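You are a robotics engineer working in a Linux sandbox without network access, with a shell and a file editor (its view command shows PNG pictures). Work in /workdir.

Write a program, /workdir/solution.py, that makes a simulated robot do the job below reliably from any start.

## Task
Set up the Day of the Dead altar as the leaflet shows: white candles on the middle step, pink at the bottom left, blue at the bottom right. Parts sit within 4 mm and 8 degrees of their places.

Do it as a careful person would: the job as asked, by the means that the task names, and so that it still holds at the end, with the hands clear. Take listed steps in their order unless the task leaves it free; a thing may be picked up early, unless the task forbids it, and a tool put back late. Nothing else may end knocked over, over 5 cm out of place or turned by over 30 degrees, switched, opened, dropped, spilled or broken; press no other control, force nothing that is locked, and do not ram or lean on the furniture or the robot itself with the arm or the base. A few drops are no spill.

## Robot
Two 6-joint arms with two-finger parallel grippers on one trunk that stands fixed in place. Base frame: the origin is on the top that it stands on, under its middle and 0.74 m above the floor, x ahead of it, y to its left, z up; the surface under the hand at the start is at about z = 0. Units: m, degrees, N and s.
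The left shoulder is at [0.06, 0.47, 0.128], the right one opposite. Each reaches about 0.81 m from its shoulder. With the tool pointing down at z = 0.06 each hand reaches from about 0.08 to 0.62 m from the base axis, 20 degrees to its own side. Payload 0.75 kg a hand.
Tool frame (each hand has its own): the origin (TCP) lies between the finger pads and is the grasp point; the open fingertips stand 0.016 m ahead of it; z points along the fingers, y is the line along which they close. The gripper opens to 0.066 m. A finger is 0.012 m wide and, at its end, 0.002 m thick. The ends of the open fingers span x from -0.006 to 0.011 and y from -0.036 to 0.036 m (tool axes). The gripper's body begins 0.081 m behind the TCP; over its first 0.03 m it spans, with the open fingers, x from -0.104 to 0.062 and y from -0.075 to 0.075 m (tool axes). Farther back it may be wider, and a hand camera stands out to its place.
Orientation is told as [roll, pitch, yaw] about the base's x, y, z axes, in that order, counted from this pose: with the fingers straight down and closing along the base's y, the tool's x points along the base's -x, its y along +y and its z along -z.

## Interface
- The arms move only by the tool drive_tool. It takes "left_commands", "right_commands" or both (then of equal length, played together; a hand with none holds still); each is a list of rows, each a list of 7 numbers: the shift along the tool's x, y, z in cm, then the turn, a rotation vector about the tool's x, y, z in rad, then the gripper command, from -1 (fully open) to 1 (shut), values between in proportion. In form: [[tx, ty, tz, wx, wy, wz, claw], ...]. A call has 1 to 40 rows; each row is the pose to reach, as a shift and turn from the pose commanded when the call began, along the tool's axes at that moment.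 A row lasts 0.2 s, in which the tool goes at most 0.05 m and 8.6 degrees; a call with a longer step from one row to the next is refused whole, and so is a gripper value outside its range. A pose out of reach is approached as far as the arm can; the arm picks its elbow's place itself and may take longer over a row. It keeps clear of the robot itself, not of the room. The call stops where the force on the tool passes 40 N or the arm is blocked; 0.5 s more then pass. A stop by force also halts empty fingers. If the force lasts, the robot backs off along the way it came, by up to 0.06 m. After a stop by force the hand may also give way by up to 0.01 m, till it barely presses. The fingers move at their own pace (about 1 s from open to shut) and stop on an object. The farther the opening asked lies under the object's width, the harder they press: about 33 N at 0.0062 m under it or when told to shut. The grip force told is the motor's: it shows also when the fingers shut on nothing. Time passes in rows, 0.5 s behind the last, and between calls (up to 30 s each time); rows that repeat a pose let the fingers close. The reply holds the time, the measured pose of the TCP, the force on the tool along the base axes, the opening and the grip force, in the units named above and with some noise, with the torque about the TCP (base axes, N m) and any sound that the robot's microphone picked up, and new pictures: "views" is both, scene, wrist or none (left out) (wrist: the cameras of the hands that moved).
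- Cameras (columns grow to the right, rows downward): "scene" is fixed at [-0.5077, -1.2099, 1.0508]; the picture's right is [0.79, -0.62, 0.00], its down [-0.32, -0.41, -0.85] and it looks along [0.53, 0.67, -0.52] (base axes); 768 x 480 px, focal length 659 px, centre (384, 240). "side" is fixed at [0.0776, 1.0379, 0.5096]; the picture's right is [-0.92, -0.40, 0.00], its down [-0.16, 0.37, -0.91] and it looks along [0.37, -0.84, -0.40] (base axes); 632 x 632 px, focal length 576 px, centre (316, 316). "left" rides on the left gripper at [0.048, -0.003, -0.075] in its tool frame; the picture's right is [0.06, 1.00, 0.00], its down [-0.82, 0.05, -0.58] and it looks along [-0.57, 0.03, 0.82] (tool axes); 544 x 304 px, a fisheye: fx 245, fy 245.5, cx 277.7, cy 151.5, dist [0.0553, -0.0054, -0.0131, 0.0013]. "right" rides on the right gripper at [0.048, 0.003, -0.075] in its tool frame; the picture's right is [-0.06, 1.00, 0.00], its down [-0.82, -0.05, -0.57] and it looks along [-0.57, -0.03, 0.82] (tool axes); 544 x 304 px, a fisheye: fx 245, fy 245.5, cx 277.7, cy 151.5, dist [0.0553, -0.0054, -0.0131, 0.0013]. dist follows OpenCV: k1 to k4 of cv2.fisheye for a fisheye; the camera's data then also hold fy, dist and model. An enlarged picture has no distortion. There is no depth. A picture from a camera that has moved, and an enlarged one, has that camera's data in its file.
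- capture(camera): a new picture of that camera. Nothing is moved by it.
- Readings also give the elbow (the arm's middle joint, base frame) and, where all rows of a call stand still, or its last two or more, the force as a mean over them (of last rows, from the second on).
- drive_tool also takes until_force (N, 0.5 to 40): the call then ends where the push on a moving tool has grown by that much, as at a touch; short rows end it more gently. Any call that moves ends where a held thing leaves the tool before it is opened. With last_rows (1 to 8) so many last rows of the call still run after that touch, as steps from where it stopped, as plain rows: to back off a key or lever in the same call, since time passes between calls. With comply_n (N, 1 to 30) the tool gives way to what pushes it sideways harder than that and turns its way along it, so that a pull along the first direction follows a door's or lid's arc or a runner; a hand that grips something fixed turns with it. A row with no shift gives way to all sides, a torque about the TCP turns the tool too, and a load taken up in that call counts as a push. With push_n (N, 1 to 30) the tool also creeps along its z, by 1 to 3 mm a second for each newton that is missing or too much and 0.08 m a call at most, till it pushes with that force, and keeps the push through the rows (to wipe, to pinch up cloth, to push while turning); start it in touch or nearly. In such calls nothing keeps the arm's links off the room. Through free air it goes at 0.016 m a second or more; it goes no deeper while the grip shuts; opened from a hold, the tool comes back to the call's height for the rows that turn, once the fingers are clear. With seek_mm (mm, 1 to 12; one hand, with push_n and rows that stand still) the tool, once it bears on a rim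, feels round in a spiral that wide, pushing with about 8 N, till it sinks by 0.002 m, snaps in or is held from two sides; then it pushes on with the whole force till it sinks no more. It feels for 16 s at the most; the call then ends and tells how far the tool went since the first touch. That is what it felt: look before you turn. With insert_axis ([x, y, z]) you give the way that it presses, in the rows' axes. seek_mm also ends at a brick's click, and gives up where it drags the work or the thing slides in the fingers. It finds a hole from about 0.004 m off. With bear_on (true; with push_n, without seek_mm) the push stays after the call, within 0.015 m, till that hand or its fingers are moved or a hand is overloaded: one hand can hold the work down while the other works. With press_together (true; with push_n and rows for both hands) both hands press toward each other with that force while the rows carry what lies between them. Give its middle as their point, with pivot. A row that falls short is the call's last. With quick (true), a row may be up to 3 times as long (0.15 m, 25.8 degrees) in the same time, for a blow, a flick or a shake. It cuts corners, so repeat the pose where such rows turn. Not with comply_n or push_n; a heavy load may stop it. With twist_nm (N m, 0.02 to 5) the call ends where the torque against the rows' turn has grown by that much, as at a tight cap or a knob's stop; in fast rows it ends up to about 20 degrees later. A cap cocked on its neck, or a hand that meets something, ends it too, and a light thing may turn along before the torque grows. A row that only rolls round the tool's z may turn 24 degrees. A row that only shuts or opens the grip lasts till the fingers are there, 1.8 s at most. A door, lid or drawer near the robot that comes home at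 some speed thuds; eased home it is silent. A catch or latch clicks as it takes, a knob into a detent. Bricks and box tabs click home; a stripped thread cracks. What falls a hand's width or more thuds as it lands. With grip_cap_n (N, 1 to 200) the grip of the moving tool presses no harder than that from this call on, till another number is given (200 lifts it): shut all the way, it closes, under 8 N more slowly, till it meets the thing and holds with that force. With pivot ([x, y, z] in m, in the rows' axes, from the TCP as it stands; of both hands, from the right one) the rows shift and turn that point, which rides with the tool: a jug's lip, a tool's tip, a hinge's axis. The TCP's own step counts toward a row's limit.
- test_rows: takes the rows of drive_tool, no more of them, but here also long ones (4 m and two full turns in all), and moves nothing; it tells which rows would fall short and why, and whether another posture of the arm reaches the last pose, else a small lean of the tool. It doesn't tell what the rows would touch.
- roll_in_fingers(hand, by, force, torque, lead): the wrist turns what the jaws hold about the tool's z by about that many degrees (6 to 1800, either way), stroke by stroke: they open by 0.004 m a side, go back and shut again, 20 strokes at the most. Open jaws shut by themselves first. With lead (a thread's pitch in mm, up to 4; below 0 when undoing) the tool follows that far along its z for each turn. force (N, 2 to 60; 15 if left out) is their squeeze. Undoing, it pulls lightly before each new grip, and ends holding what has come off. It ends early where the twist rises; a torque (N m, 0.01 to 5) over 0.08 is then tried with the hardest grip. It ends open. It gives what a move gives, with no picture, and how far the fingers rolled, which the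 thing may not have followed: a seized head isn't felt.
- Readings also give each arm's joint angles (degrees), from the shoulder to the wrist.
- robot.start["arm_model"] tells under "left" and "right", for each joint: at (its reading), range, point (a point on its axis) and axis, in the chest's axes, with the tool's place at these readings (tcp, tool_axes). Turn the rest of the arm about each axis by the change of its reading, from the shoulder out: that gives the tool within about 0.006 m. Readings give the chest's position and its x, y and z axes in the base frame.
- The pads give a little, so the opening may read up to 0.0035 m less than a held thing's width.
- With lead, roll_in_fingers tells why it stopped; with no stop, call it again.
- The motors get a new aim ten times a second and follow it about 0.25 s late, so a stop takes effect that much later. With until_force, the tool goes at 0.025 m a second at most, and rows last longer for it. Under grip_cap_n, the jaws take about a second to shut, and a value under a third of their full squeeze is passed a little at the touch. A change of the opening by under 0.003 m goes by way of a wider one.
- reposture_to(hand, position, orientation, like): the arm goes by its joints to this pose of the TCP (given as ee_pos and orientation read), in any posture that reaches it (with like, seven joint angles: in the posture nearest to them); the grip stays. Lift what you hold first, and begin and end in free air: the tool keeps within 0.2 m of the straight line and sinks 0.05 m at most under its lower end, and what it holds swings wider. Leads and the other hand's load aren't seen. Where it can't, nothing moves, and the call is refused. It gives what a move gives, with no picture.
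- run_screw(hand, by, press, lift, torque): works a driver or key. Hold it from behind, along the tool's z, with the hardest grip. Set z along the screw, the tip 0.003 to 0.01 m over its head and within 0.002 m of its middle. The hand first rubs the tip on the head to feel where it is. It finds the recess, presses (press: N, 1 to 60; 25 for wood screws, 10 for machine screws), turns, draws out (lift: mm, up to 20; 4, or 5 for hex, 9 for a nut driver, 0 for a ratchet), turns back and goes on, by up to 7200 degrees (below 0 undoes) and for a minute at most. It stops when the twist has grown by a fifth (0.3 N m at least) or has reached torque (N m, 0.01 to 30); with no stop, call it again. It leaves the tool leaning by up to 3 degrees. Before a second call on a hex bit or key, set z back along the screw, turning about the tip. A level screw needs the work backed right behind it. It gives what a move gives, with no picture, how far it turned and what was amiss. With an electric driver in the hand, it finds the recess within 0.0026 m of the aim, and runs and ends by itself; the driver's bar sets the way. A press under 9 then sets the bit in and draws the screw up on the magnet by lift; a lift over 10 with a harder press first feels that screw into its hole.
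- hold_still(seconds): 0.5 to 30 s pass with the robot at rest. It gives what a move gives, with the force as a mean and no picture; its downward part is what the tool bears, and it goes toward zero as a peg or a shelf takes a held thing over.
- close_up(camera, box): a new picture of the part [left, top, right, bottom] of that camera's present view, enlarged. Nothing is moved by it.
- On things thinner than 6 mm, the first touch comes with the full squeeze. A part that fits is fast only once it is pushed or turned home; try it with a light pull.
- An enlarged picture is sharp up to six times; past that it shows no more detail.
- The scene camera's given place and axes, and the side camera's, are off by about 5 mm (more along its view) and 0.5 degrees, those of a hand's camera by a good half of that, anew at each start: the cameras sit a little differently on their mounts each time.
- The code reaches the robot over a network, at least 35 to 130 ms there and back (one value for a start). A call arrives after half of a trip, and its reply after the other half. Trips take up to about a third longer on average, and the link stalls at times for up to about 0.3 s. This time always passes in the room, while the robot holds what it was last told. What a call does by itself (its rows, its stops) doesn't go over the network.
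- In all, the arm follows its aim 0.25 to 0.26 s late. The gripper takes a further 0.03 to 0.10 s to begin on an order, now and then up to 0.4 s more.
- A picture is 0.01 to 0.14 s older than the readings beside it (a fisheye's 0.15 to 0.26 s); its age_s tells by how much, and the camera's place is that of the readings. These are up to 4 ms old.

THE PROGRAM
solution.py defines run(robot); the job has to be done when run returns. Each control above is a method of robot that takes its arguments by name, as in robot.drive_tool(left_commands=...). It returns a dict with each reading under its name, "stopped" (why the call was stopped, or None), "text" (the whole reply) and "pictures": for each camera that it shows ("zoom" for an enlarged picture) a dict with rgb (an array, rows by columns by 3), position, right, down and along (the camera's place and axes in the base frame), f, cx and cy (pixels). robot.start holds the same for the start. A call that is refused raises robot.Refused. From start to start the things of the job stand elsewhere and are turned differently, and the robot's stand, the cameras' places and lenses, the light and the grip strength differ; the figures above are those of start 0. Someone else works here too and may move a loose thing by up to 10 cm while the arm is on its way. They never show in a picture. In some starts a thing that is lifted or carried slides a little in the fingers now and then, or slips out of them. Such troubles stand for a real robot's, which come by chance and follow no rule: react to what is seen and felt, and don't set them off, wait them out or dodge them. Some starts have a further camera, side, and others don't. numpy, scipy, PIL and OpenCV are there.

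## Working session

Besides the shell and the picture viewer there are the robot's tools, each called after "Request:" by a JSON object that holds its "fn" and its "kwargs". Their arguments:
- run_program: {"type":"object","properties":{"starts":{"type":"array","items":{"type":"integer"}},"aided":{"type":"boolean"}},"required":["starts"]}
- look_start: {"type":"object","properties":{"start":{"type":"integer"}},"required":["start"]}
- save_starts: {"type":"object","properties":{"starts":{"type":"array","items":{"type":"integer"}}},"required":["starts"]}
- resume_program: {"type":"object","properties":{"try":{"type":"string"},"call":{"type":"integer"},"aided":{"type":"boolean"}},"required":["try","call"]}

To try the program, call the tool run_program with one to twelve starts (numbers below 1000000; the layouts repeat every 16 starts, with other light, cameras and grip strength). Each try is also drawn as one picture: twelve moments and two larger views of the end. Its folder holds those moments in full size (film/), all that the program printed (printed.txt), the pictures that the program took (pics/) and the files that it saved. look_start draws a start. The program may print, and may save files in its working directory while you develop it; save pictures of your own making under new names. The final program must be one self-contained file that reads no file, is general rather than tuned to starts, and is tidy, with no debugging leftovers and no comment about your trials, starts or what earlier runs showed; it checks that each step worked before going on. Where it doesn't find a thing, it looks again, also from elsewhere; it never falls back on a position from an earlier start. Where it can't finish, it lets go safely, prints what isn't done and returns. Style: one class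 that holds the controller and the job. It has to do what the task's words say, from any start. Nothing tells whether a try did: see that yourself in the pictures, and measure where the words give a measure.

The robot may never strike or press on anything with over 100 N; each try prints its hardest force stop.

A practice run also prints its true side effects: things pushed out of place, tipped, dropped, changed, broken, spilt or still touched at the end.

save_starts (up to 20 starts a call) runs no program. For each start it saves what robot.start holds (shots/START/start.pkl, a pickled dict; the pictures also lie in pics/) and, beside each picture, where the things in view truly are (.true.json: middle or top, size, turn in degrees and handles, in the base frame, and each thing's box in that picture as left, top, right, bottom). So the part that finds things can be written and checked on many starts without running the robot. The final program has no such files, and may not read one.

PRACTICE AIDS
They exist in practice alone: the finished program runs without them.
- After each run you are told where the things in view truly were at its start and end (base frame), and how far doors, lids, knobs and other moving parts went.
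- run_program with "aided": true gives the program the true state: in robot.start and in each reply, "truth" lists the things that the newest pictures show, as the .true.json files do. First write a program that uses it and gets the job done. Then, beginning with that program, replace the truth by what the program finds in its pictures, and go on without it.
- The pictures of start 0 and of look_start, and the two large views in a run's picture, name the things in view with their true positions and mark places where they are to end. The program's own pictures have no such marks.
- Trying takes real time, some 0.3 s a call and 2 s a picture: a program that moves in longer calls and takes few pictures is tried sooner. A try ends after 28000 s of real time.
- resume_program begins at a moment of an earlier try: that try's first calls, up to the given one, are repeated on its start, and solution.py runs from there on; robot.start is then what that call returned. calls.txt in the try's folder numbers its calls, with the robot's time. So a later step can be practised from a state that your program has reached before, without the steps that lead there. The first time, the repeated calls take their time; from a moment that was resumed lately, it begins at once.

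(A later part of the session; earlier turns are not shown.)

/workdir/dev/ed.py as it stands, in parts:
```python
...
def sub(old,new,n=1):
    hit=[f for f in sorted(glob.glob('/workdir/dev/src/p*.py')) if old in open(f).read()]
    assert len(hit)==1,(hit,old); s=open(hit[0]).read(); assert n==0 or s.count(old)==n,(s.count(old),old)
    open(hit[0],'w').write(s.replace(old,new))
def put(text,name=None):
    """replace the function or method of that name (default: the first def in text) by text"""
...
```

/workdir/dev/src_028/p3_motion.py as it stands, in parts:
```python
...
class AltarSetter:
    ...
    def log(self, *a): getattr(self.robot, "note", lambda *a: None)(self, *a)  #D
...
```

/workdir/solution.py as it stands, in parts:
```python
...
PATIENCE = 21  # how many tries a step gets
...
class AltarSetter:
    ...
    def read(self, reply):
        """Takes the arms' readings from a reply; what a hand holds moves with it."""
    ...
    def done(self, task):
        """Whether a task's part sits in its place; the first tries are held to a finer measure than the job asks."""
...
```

```bash
cd /workdir; awk 'length>120 {print FILENAME": "FNR": "$0}' solution.py; sed -n 1,20p solution.py; sed -n 648,760p solution.py
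```

```text
solution.py: 1771:                      if not self.done(task) and task.tries < PATIENCE and (not task.base or self.done(task.base))), None)
"""Sets up the Day of the Dead altar with two arms, in the leaflet's order.

Things are found by fitting their known shapes to the pictures of the hands' cameras, and the altar
itself is the target by which the arms are calibrated. One hand sets each part while the other watches.

Lengths are in millimetres, and poses are 4 x 4 matrices in the base frame.
"""
from contextlib import suppress
from functools import cache
from types import SimpleNamespace as Record

import cv2
import numpy as np
from numpy.linalg import inv, norm
from scipy import ndimage
from scipy.optimize import least_squares
from scipy.spatial import ConvexHull, cKDTree
from scipy.spatial.distance import cdist
from scipy.spatial.transform import Rotation



# ------------------------------------------------------------------ the job

SAFE = 25  # clearance kept on the way from one place to another
ROOMY = 16  # clearance that is ample while taking hold or letting go
BACK = 45  # how far the hand backs off along its fingers
RISE = 50  # how far a part is lifted straight up
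HOVER = 15  # how far over the rim of its seat a part is brought in
POOR = -60  # the worth of a way to take or leave a part that is just good enough
DETOUR = {"cross": -15, "candle": -25, "arch": -40}  # the worth of passing a part to the other hand
PATIENCE = 21  # how many tries a step gets
HOME = np.array([0, -38, 88, 0, 100, 0]) * DEG
TRAVEL = np.array([450, 450, 350, 130, 180, 90])  # roughly how far the hand goes for a radian of each joint
MIDDLE = np.array([330, 40])  # the middle of the working area
ARM_DOUBT = np.r_[np.array([4, 1.5, 1.5, 3.5, 2, 2]) * DEG,  # how far joint readings, base and camera mount may be off
                  25, 25, 2, np.array([.4, .4, .1]) * DEG, 3, 3, 3, np.full(3, .35 * DEG)]
ARM_SCATTER = np.r_[.35, .35, .3, np.full(3, .06 * DEG)]


def effort(change):
    """The size of a change of joint angles."""
    return norm(change * TRAVEL, axis=-1)


class AltarSetter:
    """Finds the parts, plans the arms' moves and sets the altar up in the leaflet's order."""

    def __init__(self, robot):
        self.robot = robot
        self.troubles = RuntimeError, LookupError, ValueError, cv2.error, robot.Refused
        self.random = np.random.default_rng(0)
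        self.cameras = {name: Record(lens=picture, pose=self.camera_pose(picture), white=np.full(3, 5.3))
                        for name, picture in robot.start["pictures"].items()}
        self.arms = [self.new_arm("left", 1), self.new_arm("right", -1)]
        self.read(robot.start)
        for arm in self.arms:
            arm.mount = arm.given_mount = inv(self.tool(arm)) @ self.cameras[arm.name].pose
        self.table = Record(pose=shift(*MIDDLE), half=np.array([380, 580]))
        self.altar = None
        self.things = []
        self.tasks = []
        self.floor = 230  # the arms keep above this height till the things on the table are known
        self.whim = 0  # how much chance goes into choices, so that a second try differs from the first
        self.spot = None  # where to look if the present action goes wrong

    @staticmethod
    def new_arm(name, side):
        shoulder = shift(60, 470 * side, 128)
        return Record(name=name, side=side, shoulder=shoulder,
                      sightings=[], errors=np.zeros(18), base=shoulder, offsets=np.zeros(6),  # its calibration
                      opening=OPEN, play=16,  # the opening asked for, and by how much it exceeds a part's width
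                      held=None, grip=None,  # the part in the fingers, and its pose in the tool's frame
                      shunned=[])  # tool poses at which something went wrong

    # -------------------------------------------------------------- the robot's state

    @staticmethod
    def camera_pose(picture):
        axes = np.stack([picture["right"], picture["down"], picture["along"]], 1)
        return twist(np.r_[np.multiply(picture["position"], 1000), Rotation.from_matrix(axes).as_rotvec()])

    def read(self, reply):
        """Takes the arms' readings from a reply; what a hand holds moves with it."""
        for arm in self.arms:
            rotation = Rotation.from_euler("xyz", reply[arm.name + "_orientation"], degrees=True)
            pose = twist(np.r_[np.multiply(reply[arm.name + "_ee_pos"], 1000), rotation.as_rotvec()]) @ DOWN
            arm.reading = inverse(inv(arm.shoulder) @ pose)
            arm.width = reply[arm.name + "_width"] * 1000
            if arm.held:
                arm.held.pose = self.tool(arm) @ arm.grip

    def other(self, arm):
        return self.arms[arm is self.arms[0]]

    @staticmethod
    def joints(arm):
        return arm.reading + arm.offsets

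    def tool(self, arm):
        return arm.base @ forward(self.joints(arm))

    @staticmethod
    def reach(arm, tools):
        """Joint angles for tool poses, and whether the arm can take them."""
        joints = inverse(inv(arm.base) @ tools)
        return joints, ((joints > JOINT_LOW) & (joints < JOINT_HIGH)).all(-1)

    @staticmethod
    def links(arm, joints, width):
        """An arm's links and fingers, as things."""
        poses = [arm.base @ pose for pose in frames(joints)]
        return ([thing("link", pose, form) for pose, form in zip(poses, LINKS)]
                + [thing("finger", poses[2] @ shift(y=side * width / 2), form) for side, form in FINGERS.items()])

    def stand(self):
        """The fixed parts of the robot, as things."""
        return [thing("mast", np.eye(4), MAST)] + [thing("pedestal", arm.base, PEDESTAL) for arm in self.arms]

    # -------------------------------------------------------------- moving

    def obstacles(self, arm=None, ignored=(), ghosts=()):
        """The skins of the things, and for an arm also of the other arm, ready for distance queries."""
        body = self.stand() + list(ghosts)
        if arm:
            other, ignored = self.other(arm), (arm.held, *ignored)
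            body += self.links(other, self.joints(other), other.width)
        skins = [apply(item.pose, item.shape.skin) for item in self.others(*ignored)]
        skins += [apply(item.pose, item.shape.skin[::4]) for item in body]
        return cKDTree(np.vstack(skins), balanced_tree=False)

    def clearance(self, arm, joints, obstacles, hand, limit=SAFE + 5, close=False):
        """The least distance from the arm, with the spheres of its hand, to anything else, up to a limit.
```

```bash
cd /workdir; sed -n 1528,1790p solution.py
```

```text
            self.move(*max(options, key=lambda option: option[0])[1:])
        return bool(options)

    # -------------------------------------------------------------- the job

    def study_altar(self, arm):
        """Finds the altar, and from several views of it the true build of an arm. Returns the views."""
        views = []
        for slope in (0, 20, 45, 30, 45, 10, 30, 20, 45):
            eyes = [view.pose[:3, 3] for view in views]
            if arm.sightings:
                joints = self.vantage(arm, middle(self.altar)[None] + 20 * UP, (370, 420), slope, eyes)
            else:
                joints = self.vantage(arm, np.array([[*MIDDLE, 0.]]), (410, 460, 520), slope / 2, eyes)
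            self.travel(arm, joints)
            if not any(each.sightings for each in self.arms):
                self.altar, self.things = None, []
                view, altar = self.picture(arm.name, WIDE), thing("altar", shift(MIDDLE[0] - 137, MIDDLE[1]))
                altar.pose = search([view], altar, scatter(altar, 220, 10, range(-20, 21, 5)), 9)
                self.altar, self.things = altar, [altar]
            views.append(self.look(arm, NEAR if arm.sightings else WIDE, rough=True))
            if len(arm.sightings) > 4:
                break
        if len(arm.sightings) < 3:
            raise LookupError("the altar is not found")
        return views

    def scan(self, arm):
        """Views of an arm's half of the table."""
        views = []
        for x, y in ((120, 60), (100, 280), (300, 520), (330, 290), (560, 480), (620, 250), (620, 20)):
            joints = self.vantage(arm, np.array([[x, y * arm.side, 1.]]), (410, 460, 520, 600), 0)
            views.append(self.look_from(arm, joints))
        self.travel(arm, HOME)
        return views

    def survey(self):
        """Raises the hands, finds the altar and the things on the table, and lists the leaflet's steps."""
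        for arm in self.arms:
            self.anchor(arm)
            self.glide(arm, shift(z=max(0, 340 - self.tool(arm)[2, 3])) @ self.tool(arm), pace=20)
        self.go_home()
        views = [view for arm in self.arms for view in self.study_altar(arm) + self.scan(arm)]
        self.recentre()
        self.take_stock(views)
        for kind, base, spot, depth in LEAFLET:
            base = None if base is None else self.tasks[base]
            goal = (base.goal if base else self.altar.pose) @ shift(*spot)
            self.tasks.append(Record(kind=kind, base=base, goal=goal, depth=depth, slack=5 if depth < 10 else 1.5,
                                     tries=0, settled=False))
        for self.whim in (2, 3):
            if self.missing():
                self.search_table()
        self.floor = self.whim = 0

    def take_stock(self, views):
        """Finds the table, and on it the things as they are laid out."""
        for view in views:
            self.aim_view(view)
            self.balance(view)
        self.find_table(views)
        for kind, count in STOCK.items():
            self.seek(kind, count, views)

    def parts(self):
        """The known parts that no hand holds."""
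        return [item for item in self.others(*[arm.held for arm in self.arms]) if family(item.kind) in GRASPS]

    def recheck(self, item, views, pose=None):
        """Refits a thing that should show in the views, and forgets it if it is not there. Tells whether it is."""
        item.pose = item.pose if pose is None else pose
        standing = item.pose[2, 2] > .99 and item.pose[2, 3] < 9
        spread = (1.5, 1.5, .3, .2, .2, 2) if standing else (1.5, 1.5, 1.5, 1.5, 1.5, 2)
        quality = locate(views, item, self.others(item), spread, shift(*middle(item)), far=item.kind != "white candle")
        quality = credit(views, item, self.others(item), quality)
        if quality < .3:
            self.things = self.others(item)
        return not quality < .3

    def occupant(self, task):
        """The part that is at a task's goal or nearly so."""
        return next((part for part in self.parts()
                     if part.kind == task.kind and norm(middle(part) - apply(task.goal, part.shape.centre)) < 40), None)

    def done(self, task):
        """Whether a task's part sits in its place; the first tries are held to a finer measure than the job asks."""
        part = self.occupant(task)
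        if part is None:
            return False
        offset = middle(part) - apply(task.goal, part.shape.centre)
        turned = (inv(task.goal) @ part.pose).diagonal()
        angle = np.arccos(min(turned[2], 1) if part.kind in ROUND and part.kind != "ring" else
                          min(np.abs(turned[2 * (part.kind == "ring"):]))) / DEG
        if task.tries in (1, 2) and not task.settled:
            task.settled = (norm(offset) < 3.2 and offset[2] < 1.6 + task.depth / 20
                            and angle < (2.5 if part.kind == "vase" else 5))
            return task.settled
        return norm(offset) < 4 and angle < 8

    def review(self, spot):
        """Looks at a place from several sides, and brings what is known of the things around it up to date."""
        views, free = [], sorted((arm for arm in self.arms if not arm.held), key=lambda arm: -arm.side * spot[1])
        self.go_home()
        for arm, slopes in zip(free[:1] + free[-1:], ((10, 45), (45,))):
            for slope in slopes:
                with suppress(LookupError):
                    eyes = [view.pose[:3, 3] for view in views]
                    views.append(self.look_from(arm, self.vantage(arm, spot[None], (340, 400, 480), slope, eyes)))
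            self.travel(arm, HOME)
        for item in self.supports()[1:] + sorted(self.parts(), key=lambda part: -middle(part)[2]):
            if any(task.base and self.occupant(task.base) is item and self.done(task) for task in self.tasks):
                continue  # the part on top of it sits well and hides it
            if norm(middle(item) - spot) < 250 and np.isfinite(presence(views, item, self.others(item))):
                self.recheck(item, self.best_views(views, item))
        self.restock(views, spot[:2] - 260, spot[:2] + 260)

    def find_tip(self, candle):
        """Looks squarely at a fallen candle, to tell which of its ends is the tip."""
        arm, centre = self.arms[int(middle(candle)[1] < 0)], candle.shape.centre
        ends = apply(candle.pose, np.outer([0, 2], centre))
        self.go_home()
        view = self.look_from(arm, self.vantage(arm, ends, (180, 240, 300, 400), 0, ends[:1], subject=candle), NEAR)
        rivals = [thing(candle.kind, candle.pose @ shift(*centre) @ way @ shift(*slide * UP - centre))
                  for way in (np.eye(4), DOWN) for slide in (0, 5)]
        qualities = [fit([view], item, self.others(candle), (.7, .7, 4, .5, .5, .5), (4, 2, 1), item.pose)[0]
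                     for item in rivals]
        candle.pose = rivals[np.argmax(qualities)].pose

    def missing(self):
        """How many things of each kind are not accounted for."""
        return {kind: count - len(self.named(kind)) for kind, count in STOCK.items() if len(self.named(kind)) < count}

    def restock(self, views, *region):
        """Seeks the missing things, however they lie."""
        for kind, count in self.missing().items():
            self.seek(kind, count, views, *region, anyhow=True)

    def search_table(self):
        """Looks over the whole table for the things that are missing."""
        self.go_home()
        self.restock([view for arm in self.arms if not arm.held for view in self.scan(arm)])

    def clear_back(self):
        """Brings forward the parts that would be hard to get at once the altar is set."""
        dressing = [thing(task.kind, task.goal) for task in self.tasks]
        for part in [item for item in self.parts() if family(item.kind) not in HOLES]:
            last = max(index for index, task in enumerate(self.tasks) if task.kind == part.kind)
            known = any(part is item for item in self.parts())
            if known and self.access(part, dressing[:last]) < self.access(part, []) - 5:
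                self.attempt(self.park, part, self.tasks[last])
                for arm in self.arms:
                    self.lay_down(arm)

    def advance(self, task):
        """Does what a task needs next."""
        arm = next((arm for arm in self.arms if arm.held), None)
        if arm:
            wanted = arm.held.kind == task.kind and task.tries % 5
            if wanted and self.deliver(arm, task):
                return
            if wanted and (family(task.kind) in DETOUR or arm.slack == 30):
                return self.hand_over(arm, task)
            return self.set_aside(arm)
        for above in self.tasks:
            if above.base is task and self.occupant(above):
                return self.park(self.occupant(above), above)
        if task.base and self.occupant(task) and task.tries % 3 == 0 and self.park(self.occupant(task), task):
            return self.advance(task.base)
        used = [self.occupant(other) for other in self.tasks if other is not task]
        spare = [part for part in self.others(*used) if part.kind == task.kind]
        parts = [self.occupant(task)] if self.occupant(task) else spare
        if not parts:
            task.tries += 3
            return self.search_table()
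        for part in parts:
            if family(part.kind) == "candle" and part.pose[2, 2] < .9:
                self.find_tip(part)
        plans = [self.transfer(part, task, DETOUR.get(family(task.kind), -20 - 10 * task.tries)) for part in parts]
        plan = max(plans, key=lambda plan: plan.score)
        if np.isinf(plan.score):
            self.spot, task.tries = middle(parts[0]), task.tries + 3
            raise RuntimeError("the %s is out of reach" % task.kind)
        if plan.direct:
            self.move(plan, task)
        elif family(task.kind) in DETOUR or not self.park(plan.part, task):
            self.travel(self.other(plan.arm), HOME)
            self.pick_up(plan)
            self.hand_over(plan.arm, task)

    def set_aside(self, arm):
        """Puts what a hand holds down on the table; each time that this fails, the part may be let go more askew."""
        slack, arm.slack = arm.slack, min(3 * arm.slack, 90)
        ways = rests(arm.held.kind)[:None if slack > 10 else 1]
        if not any(self.deliver(arm, stop) for rest in ways for stop in self.parkings(arm.held, rest, slack)):
            raise RuntimeError("no place to put the %s down" % arm.held.kind)

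    def attempt(self, action, *arguments):
        """Does an action; if that goes wrong, looks at the place where it did, and for whatever got lost."""
        self.spot, known = None, len(self.things)
        try:
            action(*arguments)
        except self.troubles as trouble:
            for arm in self.arms:
                arm.shunned.append(self.tool(arm))
            with suppress(*self.troubles):
                self.go_home()
                if self.spot is not None:
                    self.review(np.append(self.spot[:2], 20))
        if len(self.things) < known:
            with suppress(*self.troubles):
                self.search_table()

    def lay_down(self, arm):
        """Frees a hand of what it holds: on a free place of the table, or else on whatever is under it."""
        for _ in range(4):
            if arm.held:
                self.attempt(self.set_aside, arm)
        if arm.held:
            part = arm.held
            corners = apply(part.pose, part.shape.corners)
            gap = (corners[:, 2] - ground(self.others(part), corners[:, :2])).min()
            self.glide(arm, shift(z=-gap) @ self.tool(arm), pace=5)
            self.let_go(arm, part)

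    def work(self):
        """Does the whole job, leaves the hands empty and clear, and tells what is not done."""
        try:
            self.survey()
            for self.whim in range(3):
                self.clear_back()
            self.carry_on()
        except self.troubles as trouble:
            print("Stopped:", trouble)
        for arm in self.arms:
            with suppress(*self.troubles):
                self.lay_down(arm)
                self.go_home()
        undone = [task.kind for task in self.tasks if not self.done(task)] if self.tasks else ["all steps"]
        print("Not done: " + ", ".join(undone) if undone else "The altar is set up.")

    def next_task(self):
        """The first step that is not done, can be done, and has not been given up."""
        return next((task for task in self.tasks
                     if not self.done(task) and task.tries < PATIENCE and (not task.base or self.done(task.base))), None)

    def carry_on(self):
        """Works through the leaflet's steps, and looks the whole altar over at the end."""
        while task := self.next_task():
            self.whim = min(task.tries, 3)
            task.tries += 1
            self.attempt(self.advance, task)
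            if not self.next_task():
                self.attempt(self.review, middle(self.altar) + 50 * UP)


def run(robot):
    AltarSetter(robot).work()
```

```bash
cd /workdir/dev; cat final.sh; cat ed.py; grep -n -A4 'except self.troubles as trouble' src/p7_job.py; grep -n -B3 -A2 'task.tries < PATIENCE' src/p7_job.py; which pyflakes pycodestyle flake8 ruff 2>/dev/null; python -m pyflakes --version
```

```text
cd /workdir/dev; (cat src/p*.py | grep -v '#D$'; printf '\n\ndef run(robot):\n    AltarSetter(robot).work()\n') > ${1:-../solution.py}; python -m py_compile ${1:-../solution.py}
import re,glob
def sub(old,new,n=1):
    hit=[f for f in sorted(glob.glob('/workdir/dev/src/p*.py')) if old in open(f).read()]
    assert len(hit)==1,(hit,old); s=open(hit[0]).read(); assert n==0 or s.count(old)==n,(s.count(old),old)
    open(hit[0],'w').write(s.replace(old,new))
def put(text,name=None):
    """replace the function or method of that name (default: the first def in text) by text"""
    text=text.strip('\n'); name=name or re.search(r'def (\w+)',text).group(1)
    for f in sorted(glob.glob('/workdir/dev/src/p*.py')):
        L=open(f).read().split('\n')
        for i,l in enumerate(L):
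            m=re.match(r'( {0,4})def %s\('%name,l)
            if m:
                j=i+1
                while j<len(L) and (not L[j].strip() or L[j].startswith(m.group(1)+' ')): j+=1
                while not L[j-1].strip(): j-=1
                while L[i-1].strip().startswith('@'): i-=1
                if not text: j+=1 if m.group(1) else 2
                open(f,'w').write('\n'.join(L[:i]+(text.split('\n') if text else [])+L[j:])); return
    raise KeyError(name)
207:        except self.troubles as trouble:
208-            self.log("TROUBLE", repr(trouble), __import__("traceback").format_exc() if type(trouble) not in (RuntimeError, LookupError) else "")  #D
209-            for arm in self.arms:
210-                arm.shunned.append(self.tool(arm))
211-            with suppress(*self.troubles):
--
239:        except self.troubles as trouble:
240-            print("Stopped:", trouble)
241-            self.log("CRASH", __import__("traceback").format_exc())  #D
242-        for arm in self.arms:
243-            with suppress(*self.troubles):
249-    def next_task(self):
250-        """The first step that is not done, can be done, and has not been given up."""
251-        return next((task for task in self.tasks
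252:                     if not self.done(task) and task.tries < PATIENCE and (not task.base or self.done(task.base))), None)
253-
254-    def carry_on(self):
python3.13: No module named pyflakes
```

```bash
cd /workdir/dev; python - <<'EOF'
from ed import *
sub('''        except self.troubles as trouble:
            self.log("TROUBLE", repr(trouble), __import__("traceback").format_exc() if type(trouble) not in (RuntimeError, LookupError) else "")  #D''',
'''        except self.troubles:
            trouble = __import__("sys").exception()  #D
            self.log("TROUBLE", repr(trouble), __import__("traceback").format_exc() if type(trouble) not in (RuntimeError, LookupError) else "")  #D''')
put('''
    def next_task(self):
        """The first step that is not done, can be done, and has not been given up."""
        pending = (task for task in self.tasks if not self.done(task) and task.tries < PATIENCE)
        return next((task for task in pending if not task.base or self.done(task.base)), None)
''')
EOF
sh final.sh; awk 'length>120' ../solution.py | wc -l
python - <<'EOF'
# crude unused-name check
import ast,collections
src=open('/workdir/solution.py').read(); t=ast.parse(src)
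loads=collections.Counter(n.id for n in ast.walk(t) if isinstance(n,ast.Name) and isinstance(n.ctx,ast.Load))
attrs=collections.Counter(n.attr for n in ast.walk(t) if isinstance(n,ast.Attribute) and isinstance(n.ctx,ast.Load))
for n in t.body:
    if isinstance(n,ast.FunctionDef) and not loads[n.name]: print('unused fn',n.name)
    if isinstance(n,ast.Assign):
        for x in ast.walk(n.targets[0]):
            if isinstance(x,ast.Name) and not loads[x.id]: print('unused const',x.id)
    if isinstance(n,(ast.Import,ast.ImportFrom)):
        for a in n.names:
            if not loads[(a.asname or a.name)]: print('unused import',a.name)
for f in ast.walk(t):
    if isinstance(f,ast.FunctionDef):
        if f.col_offset==4 and not attrs[f.name] and not loads[f.name] and f.name!='__init__': print('unused method',f.name)
        L={n.id for n in ast.walk(f) if isinstance(n,ast.Name) and isinstance(n.ctx,ast.Load)}
        S={n.id for n in ast.walk(f) if isinstance(n,ast.Name) and isinstance(n.ctx,ast.Store)}|{a.arg for a in f.args.args}
        for s in S-L-{'_','self'}: print('unused local',f.name,s)
for n in ast.walk(t):
    if isinstance(n,ast.Attribute) and isinstance(n.ctx,ast.Store) and not attrs[n.attr]: print('unused attr',n.attr,n.lineno)
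    if isinstance(n,ast.Call) and getattr(n.func,'id','')=='Record':
        for k in n.keywords:
            if k.arg and not attrs[k.arg]: print('unused field',k.arg,n.lineno)
EOF
```

```text
0
unused fn run
unused local sweep score
unused field points 541
unused field levels 541
unused field noise 541
unused field weight 541
```

```bash
cd /workdir; sed -n 516,646p solution.py; grep -n 'match(' solution.py
```

```text
def match(view, item, others, reach):
    """Seeks the picture's edges within reach of a thing's outline. Each one found is a plane through the camera."""
    points, pixels, normals, colours = outline(view, item, others)
    if len(points) < 8:
        return None
    grain = np.median(project(view, apply(item.pose, points))[1]) / view.focal
    stride = max(.5, reach / grain / 40)
    steps = np.arange(-8 - int(max(reach / grain, 2) / stride), 1) * stride
    steps = np.r_[steps, -steps[-2::-1]]
    spots, aside = pixels[:, None] + normals[:, None] * steps[:, None], normals[:, None, ::-1] * (1, -1)
    rgb = np.mean([sample(view.rgb, spots + aside * side) for side in (-1, 0, 1)], 0)
    own = share(view, rgb, colours[:, None])
    own = (own[:, :-3] + own[:, 3:]) / 2
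    slope = norm(rgb[:, 8:-4] + rgb[:, 7:-5] - rgb[:, 5:-7] - rgb[:, 4:-8], axis=2)
    before, peak, after = slope[:, :-2], slope[:, 1:-1], slope[:, 2:]
    score = ((peak >= before) & (peak > after)) * peak / (peak + 25) * (own[:, :-11] - .8 * own[:, 11:])
    rows, best = np.arange(len(points)), (score * np.exp(-(steps[7:-7] / steps[-1]) ** 2)).argmax(1)
    before, peak, after = before[rows, best], peak[rows, best], after[rows, best]
    offset = steps[7:-7][best] + stride / 2 * (before - after) / np.minimum(before - 2 * peak + after, -1e-6)
    found = score[rows, best] > .1
    edge, aside = (pixels + normals * offset[:, None])[found], aside[found, 0]
    planes = unit(np.cross(rays(view, edge + aside), rays(view, edge)))
    rough = np.where(np.isin(colours[found], (ORANGE, PURPLE)), 1.1, item.shape.rough)
    return Record(points=points[found], planes=planes, levels=planes @ view.pose[:3, 3], sought=len(points),
                  noise=np.hypot(.4 * grain, rough), weight=np.full(found.sum(), 1 / (3 + len(points) / 60)))


def fit(views, item, others, spread, reaches=(6, 3, 1.5), pivot=None):
    """Moves a thing onto its outline in the views, by about spread (shifts and degrees in pivot's frame) at the most.

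    Returns the share of the outline that the pictures bear out, and the covariance of the move.
    """
    stiffness = np.diag((np.multiply(spread, (1, 1, 1, DEG, DEG, DEG))) ** -2)
    pivot = shift(*item.pose[:3, 3]) if pivot is None else pivot
    start, step = inv(pivot) @ item.pose, np.zeros(6)
    for reach in reaches:
        matches = [found for found in (match(view, item, others, reach) for view in views) if found]
        if sum(found.sought for found in matches) < 20:
            return np.nan, inv(stiffness)
        points, planes, levels, noise, weight = [np.concatenate([getattr(found, name) for found in matches])
                                                 for name in ("points", "planes", "levels", "noise", "weight")]
        planes, levels = planes @ pivot[:3, :3], levels - planes @ pivot[:3, 3]
        for scale in np.linspace(reach / 2, reach / 5, 5):
            placed = apply(twist(step) @ start, points)
            error = dot(placed, planes) - levels
            rates = np.c_[planes, np.cross(placed - step[:3], planes)]
            weighted = rates.T * weight / noise ** 2 / (1 + error ** 2 / (scale ** 2 + noise ** 2)) ** 2
            information = weighted @ rates + stiffness * (1 + scale ** 2)
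            step -= np.linalg.solve(information, weighted @ error + stiffness @ step * (1 + scale ** 2))
        item.pose = pivot @ twist(step) @ start
    return (np.abs(error) < .5 + 2 * noise).sum() / sum(found.sought for found in matches), inv(information)


def locate(views, item, others, spread, pivot, far=True):
    """Fits a thing where it is supposed to be, and in doubt also from farther off. Returns how well it fits."""
    start, tried = item.pose, []
    for stretch in (1, 2.5, 4, 8)[:4 if far else 2]:
        item.pose = start
        for size in (stretch, stretch / 3) if stretch > 3 else ():
            item.pose = search(views, item, jiggle(item, np.multiply(spread, size), pivot), 1 + size / 3, others)
        reaches = (8, 3, 1.5, 1) if stretch == 2.5 else (3, 1.5, 1)
        quality = fit(views, item, others, np.multiply(spread, min(stretch, 2.5)), reaches, pivot)[0]
        tried.append((np.nan_to_num(quality) - .04 * np.log2(stretch), quality, item.pose))
        if not tried[-1][0] < .8 or np.isnan(tried[0][1]):
            break
    _, quality, item.pose = max(tried, key=lambda entry: entry[0])
    return quality


def presence(views, item, others):
    """The share of a thing's body at which the views show its colour; not a number if it is out of sight."""
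    points, hits = apply(item.pose, item.shape.skin[::len(item.shape.skin) // 150 + 1]), []
    for view in views:
        (pixels, ahead), eye = project(view, points), view.pose[:3, 3]
        depth, colours = cast([item], eye, unit(points - eye))
        nearest = cast([*others, *view.robot], eye, unit(points - eye))[0]
        shown = framed(view, pixels, 9) & (ahead > 15) & (depth < nearest)
        hits += list(share(view, sample(view.rgb, pixels[None])[0], colours)[shown] > .35)
    return np.mean(hits) if len(hits) > len(points) / 2 else np.nan


def credit(views, item, others, quality):
    """How far the views bear a thing out: the quality of its fit, less something if its colour is lacking."""
    return quality - 1.5 * np.fmax(.5 - presence(views, item, others), 0)


def votes(views, things, points, colour, doubt=.1):
    """How much the views that can see a grid of points show a colour there."""
    tally, total = np.zeros(points.shape[:2], "f4"), doubt
    for view in views:
        pixels, ahead = project(view, points)
        offsets = points - view.pose[:3, 3]
        distance = np.sqrt(dot(offsets, offsets))
        nearest = cv2.remap(depth_map(view, things), np.float32((pixels - 3.5) / 8), None, cv2.INTER_NEAREST)
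        seen = (ahead > 15) & (nearest > distance - 3)
        weight = seen * np.minimum(view.focal / distance, 1)
        tally[seen] += weight[seen] * share(view, sample(view.rgb, pixels)[seen], colour)
        total += weight
    return np.float32(tally / total)


def sweep(views, form, rest, things, places, heights, yaws):
    """How well a shape that rests on a grid of places explains the views' colours, and at which yaw."""
    step = places[0, 1, 0] - places[0, 0, 0]
    corners = apply(rest, form.corners)
    half = int((norm(corners[:, :2], axis=1).max() + 15) / step)
    cells = np.stack(np.meshgrid(*[np.arange(-half, half + 1) * step] * 2), -1)
    cuts = {}
    for level in corners[:, 2].max() * np.array([.1, .8] if rest[2, 2] > .99 else [.3, .6]):
        local = apply(inv(rest), np.dstack([cells, np.full(cells.shape[:2], level)]))
        for piece in form.pieces:
            inside = (local @ piece.planes[:, :3].T + piece.planes[:, 3]).max(2) < step / 2 - 1.5
            if inside.any():
                cuts[level, piece.colour] = cuts.get((level, piece.colour), False) | inside
    away = cv2.distanceTransform(np.uint8(~np.any(list(cuts.values()), 0)), cv2.DIST_L2, 3) * step
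    band = (away > 4) & (away < 10 + step)
    scores, total = np.zeros((len(yaws),) + places.shape[:2], "f4"), 0
    for (level, colour), inside in cuts.items():
        tally = votes(views, things, np.insert(places, 2, heights + level, 2), lighted(colour, rest))
        weight = np.sqrt(inside.sum())
        kernel, total = weight * (inside / inside.sum() - band / band.sum()), total + weight
        for score, yaw in zip(scores, yaws):
            turned = cv2.warpAffine(kernel, cv2.getRotationMatrix2D((half, half), -yaw / DEG, 1), kernel.shape)
            score += cv2.filter2D(tally, -1, turned, borderType=cv2.BORDER_REPLICATE)
    return scores.max(0) / total, yaws[scores.argmax(0)]


def area(low, high, step):
    """A grid of places on the table."""
518:def match(view, item, others, reach):
554:        matches = [found for found in (match(view, item, others, reach) for view in views) if found]
```

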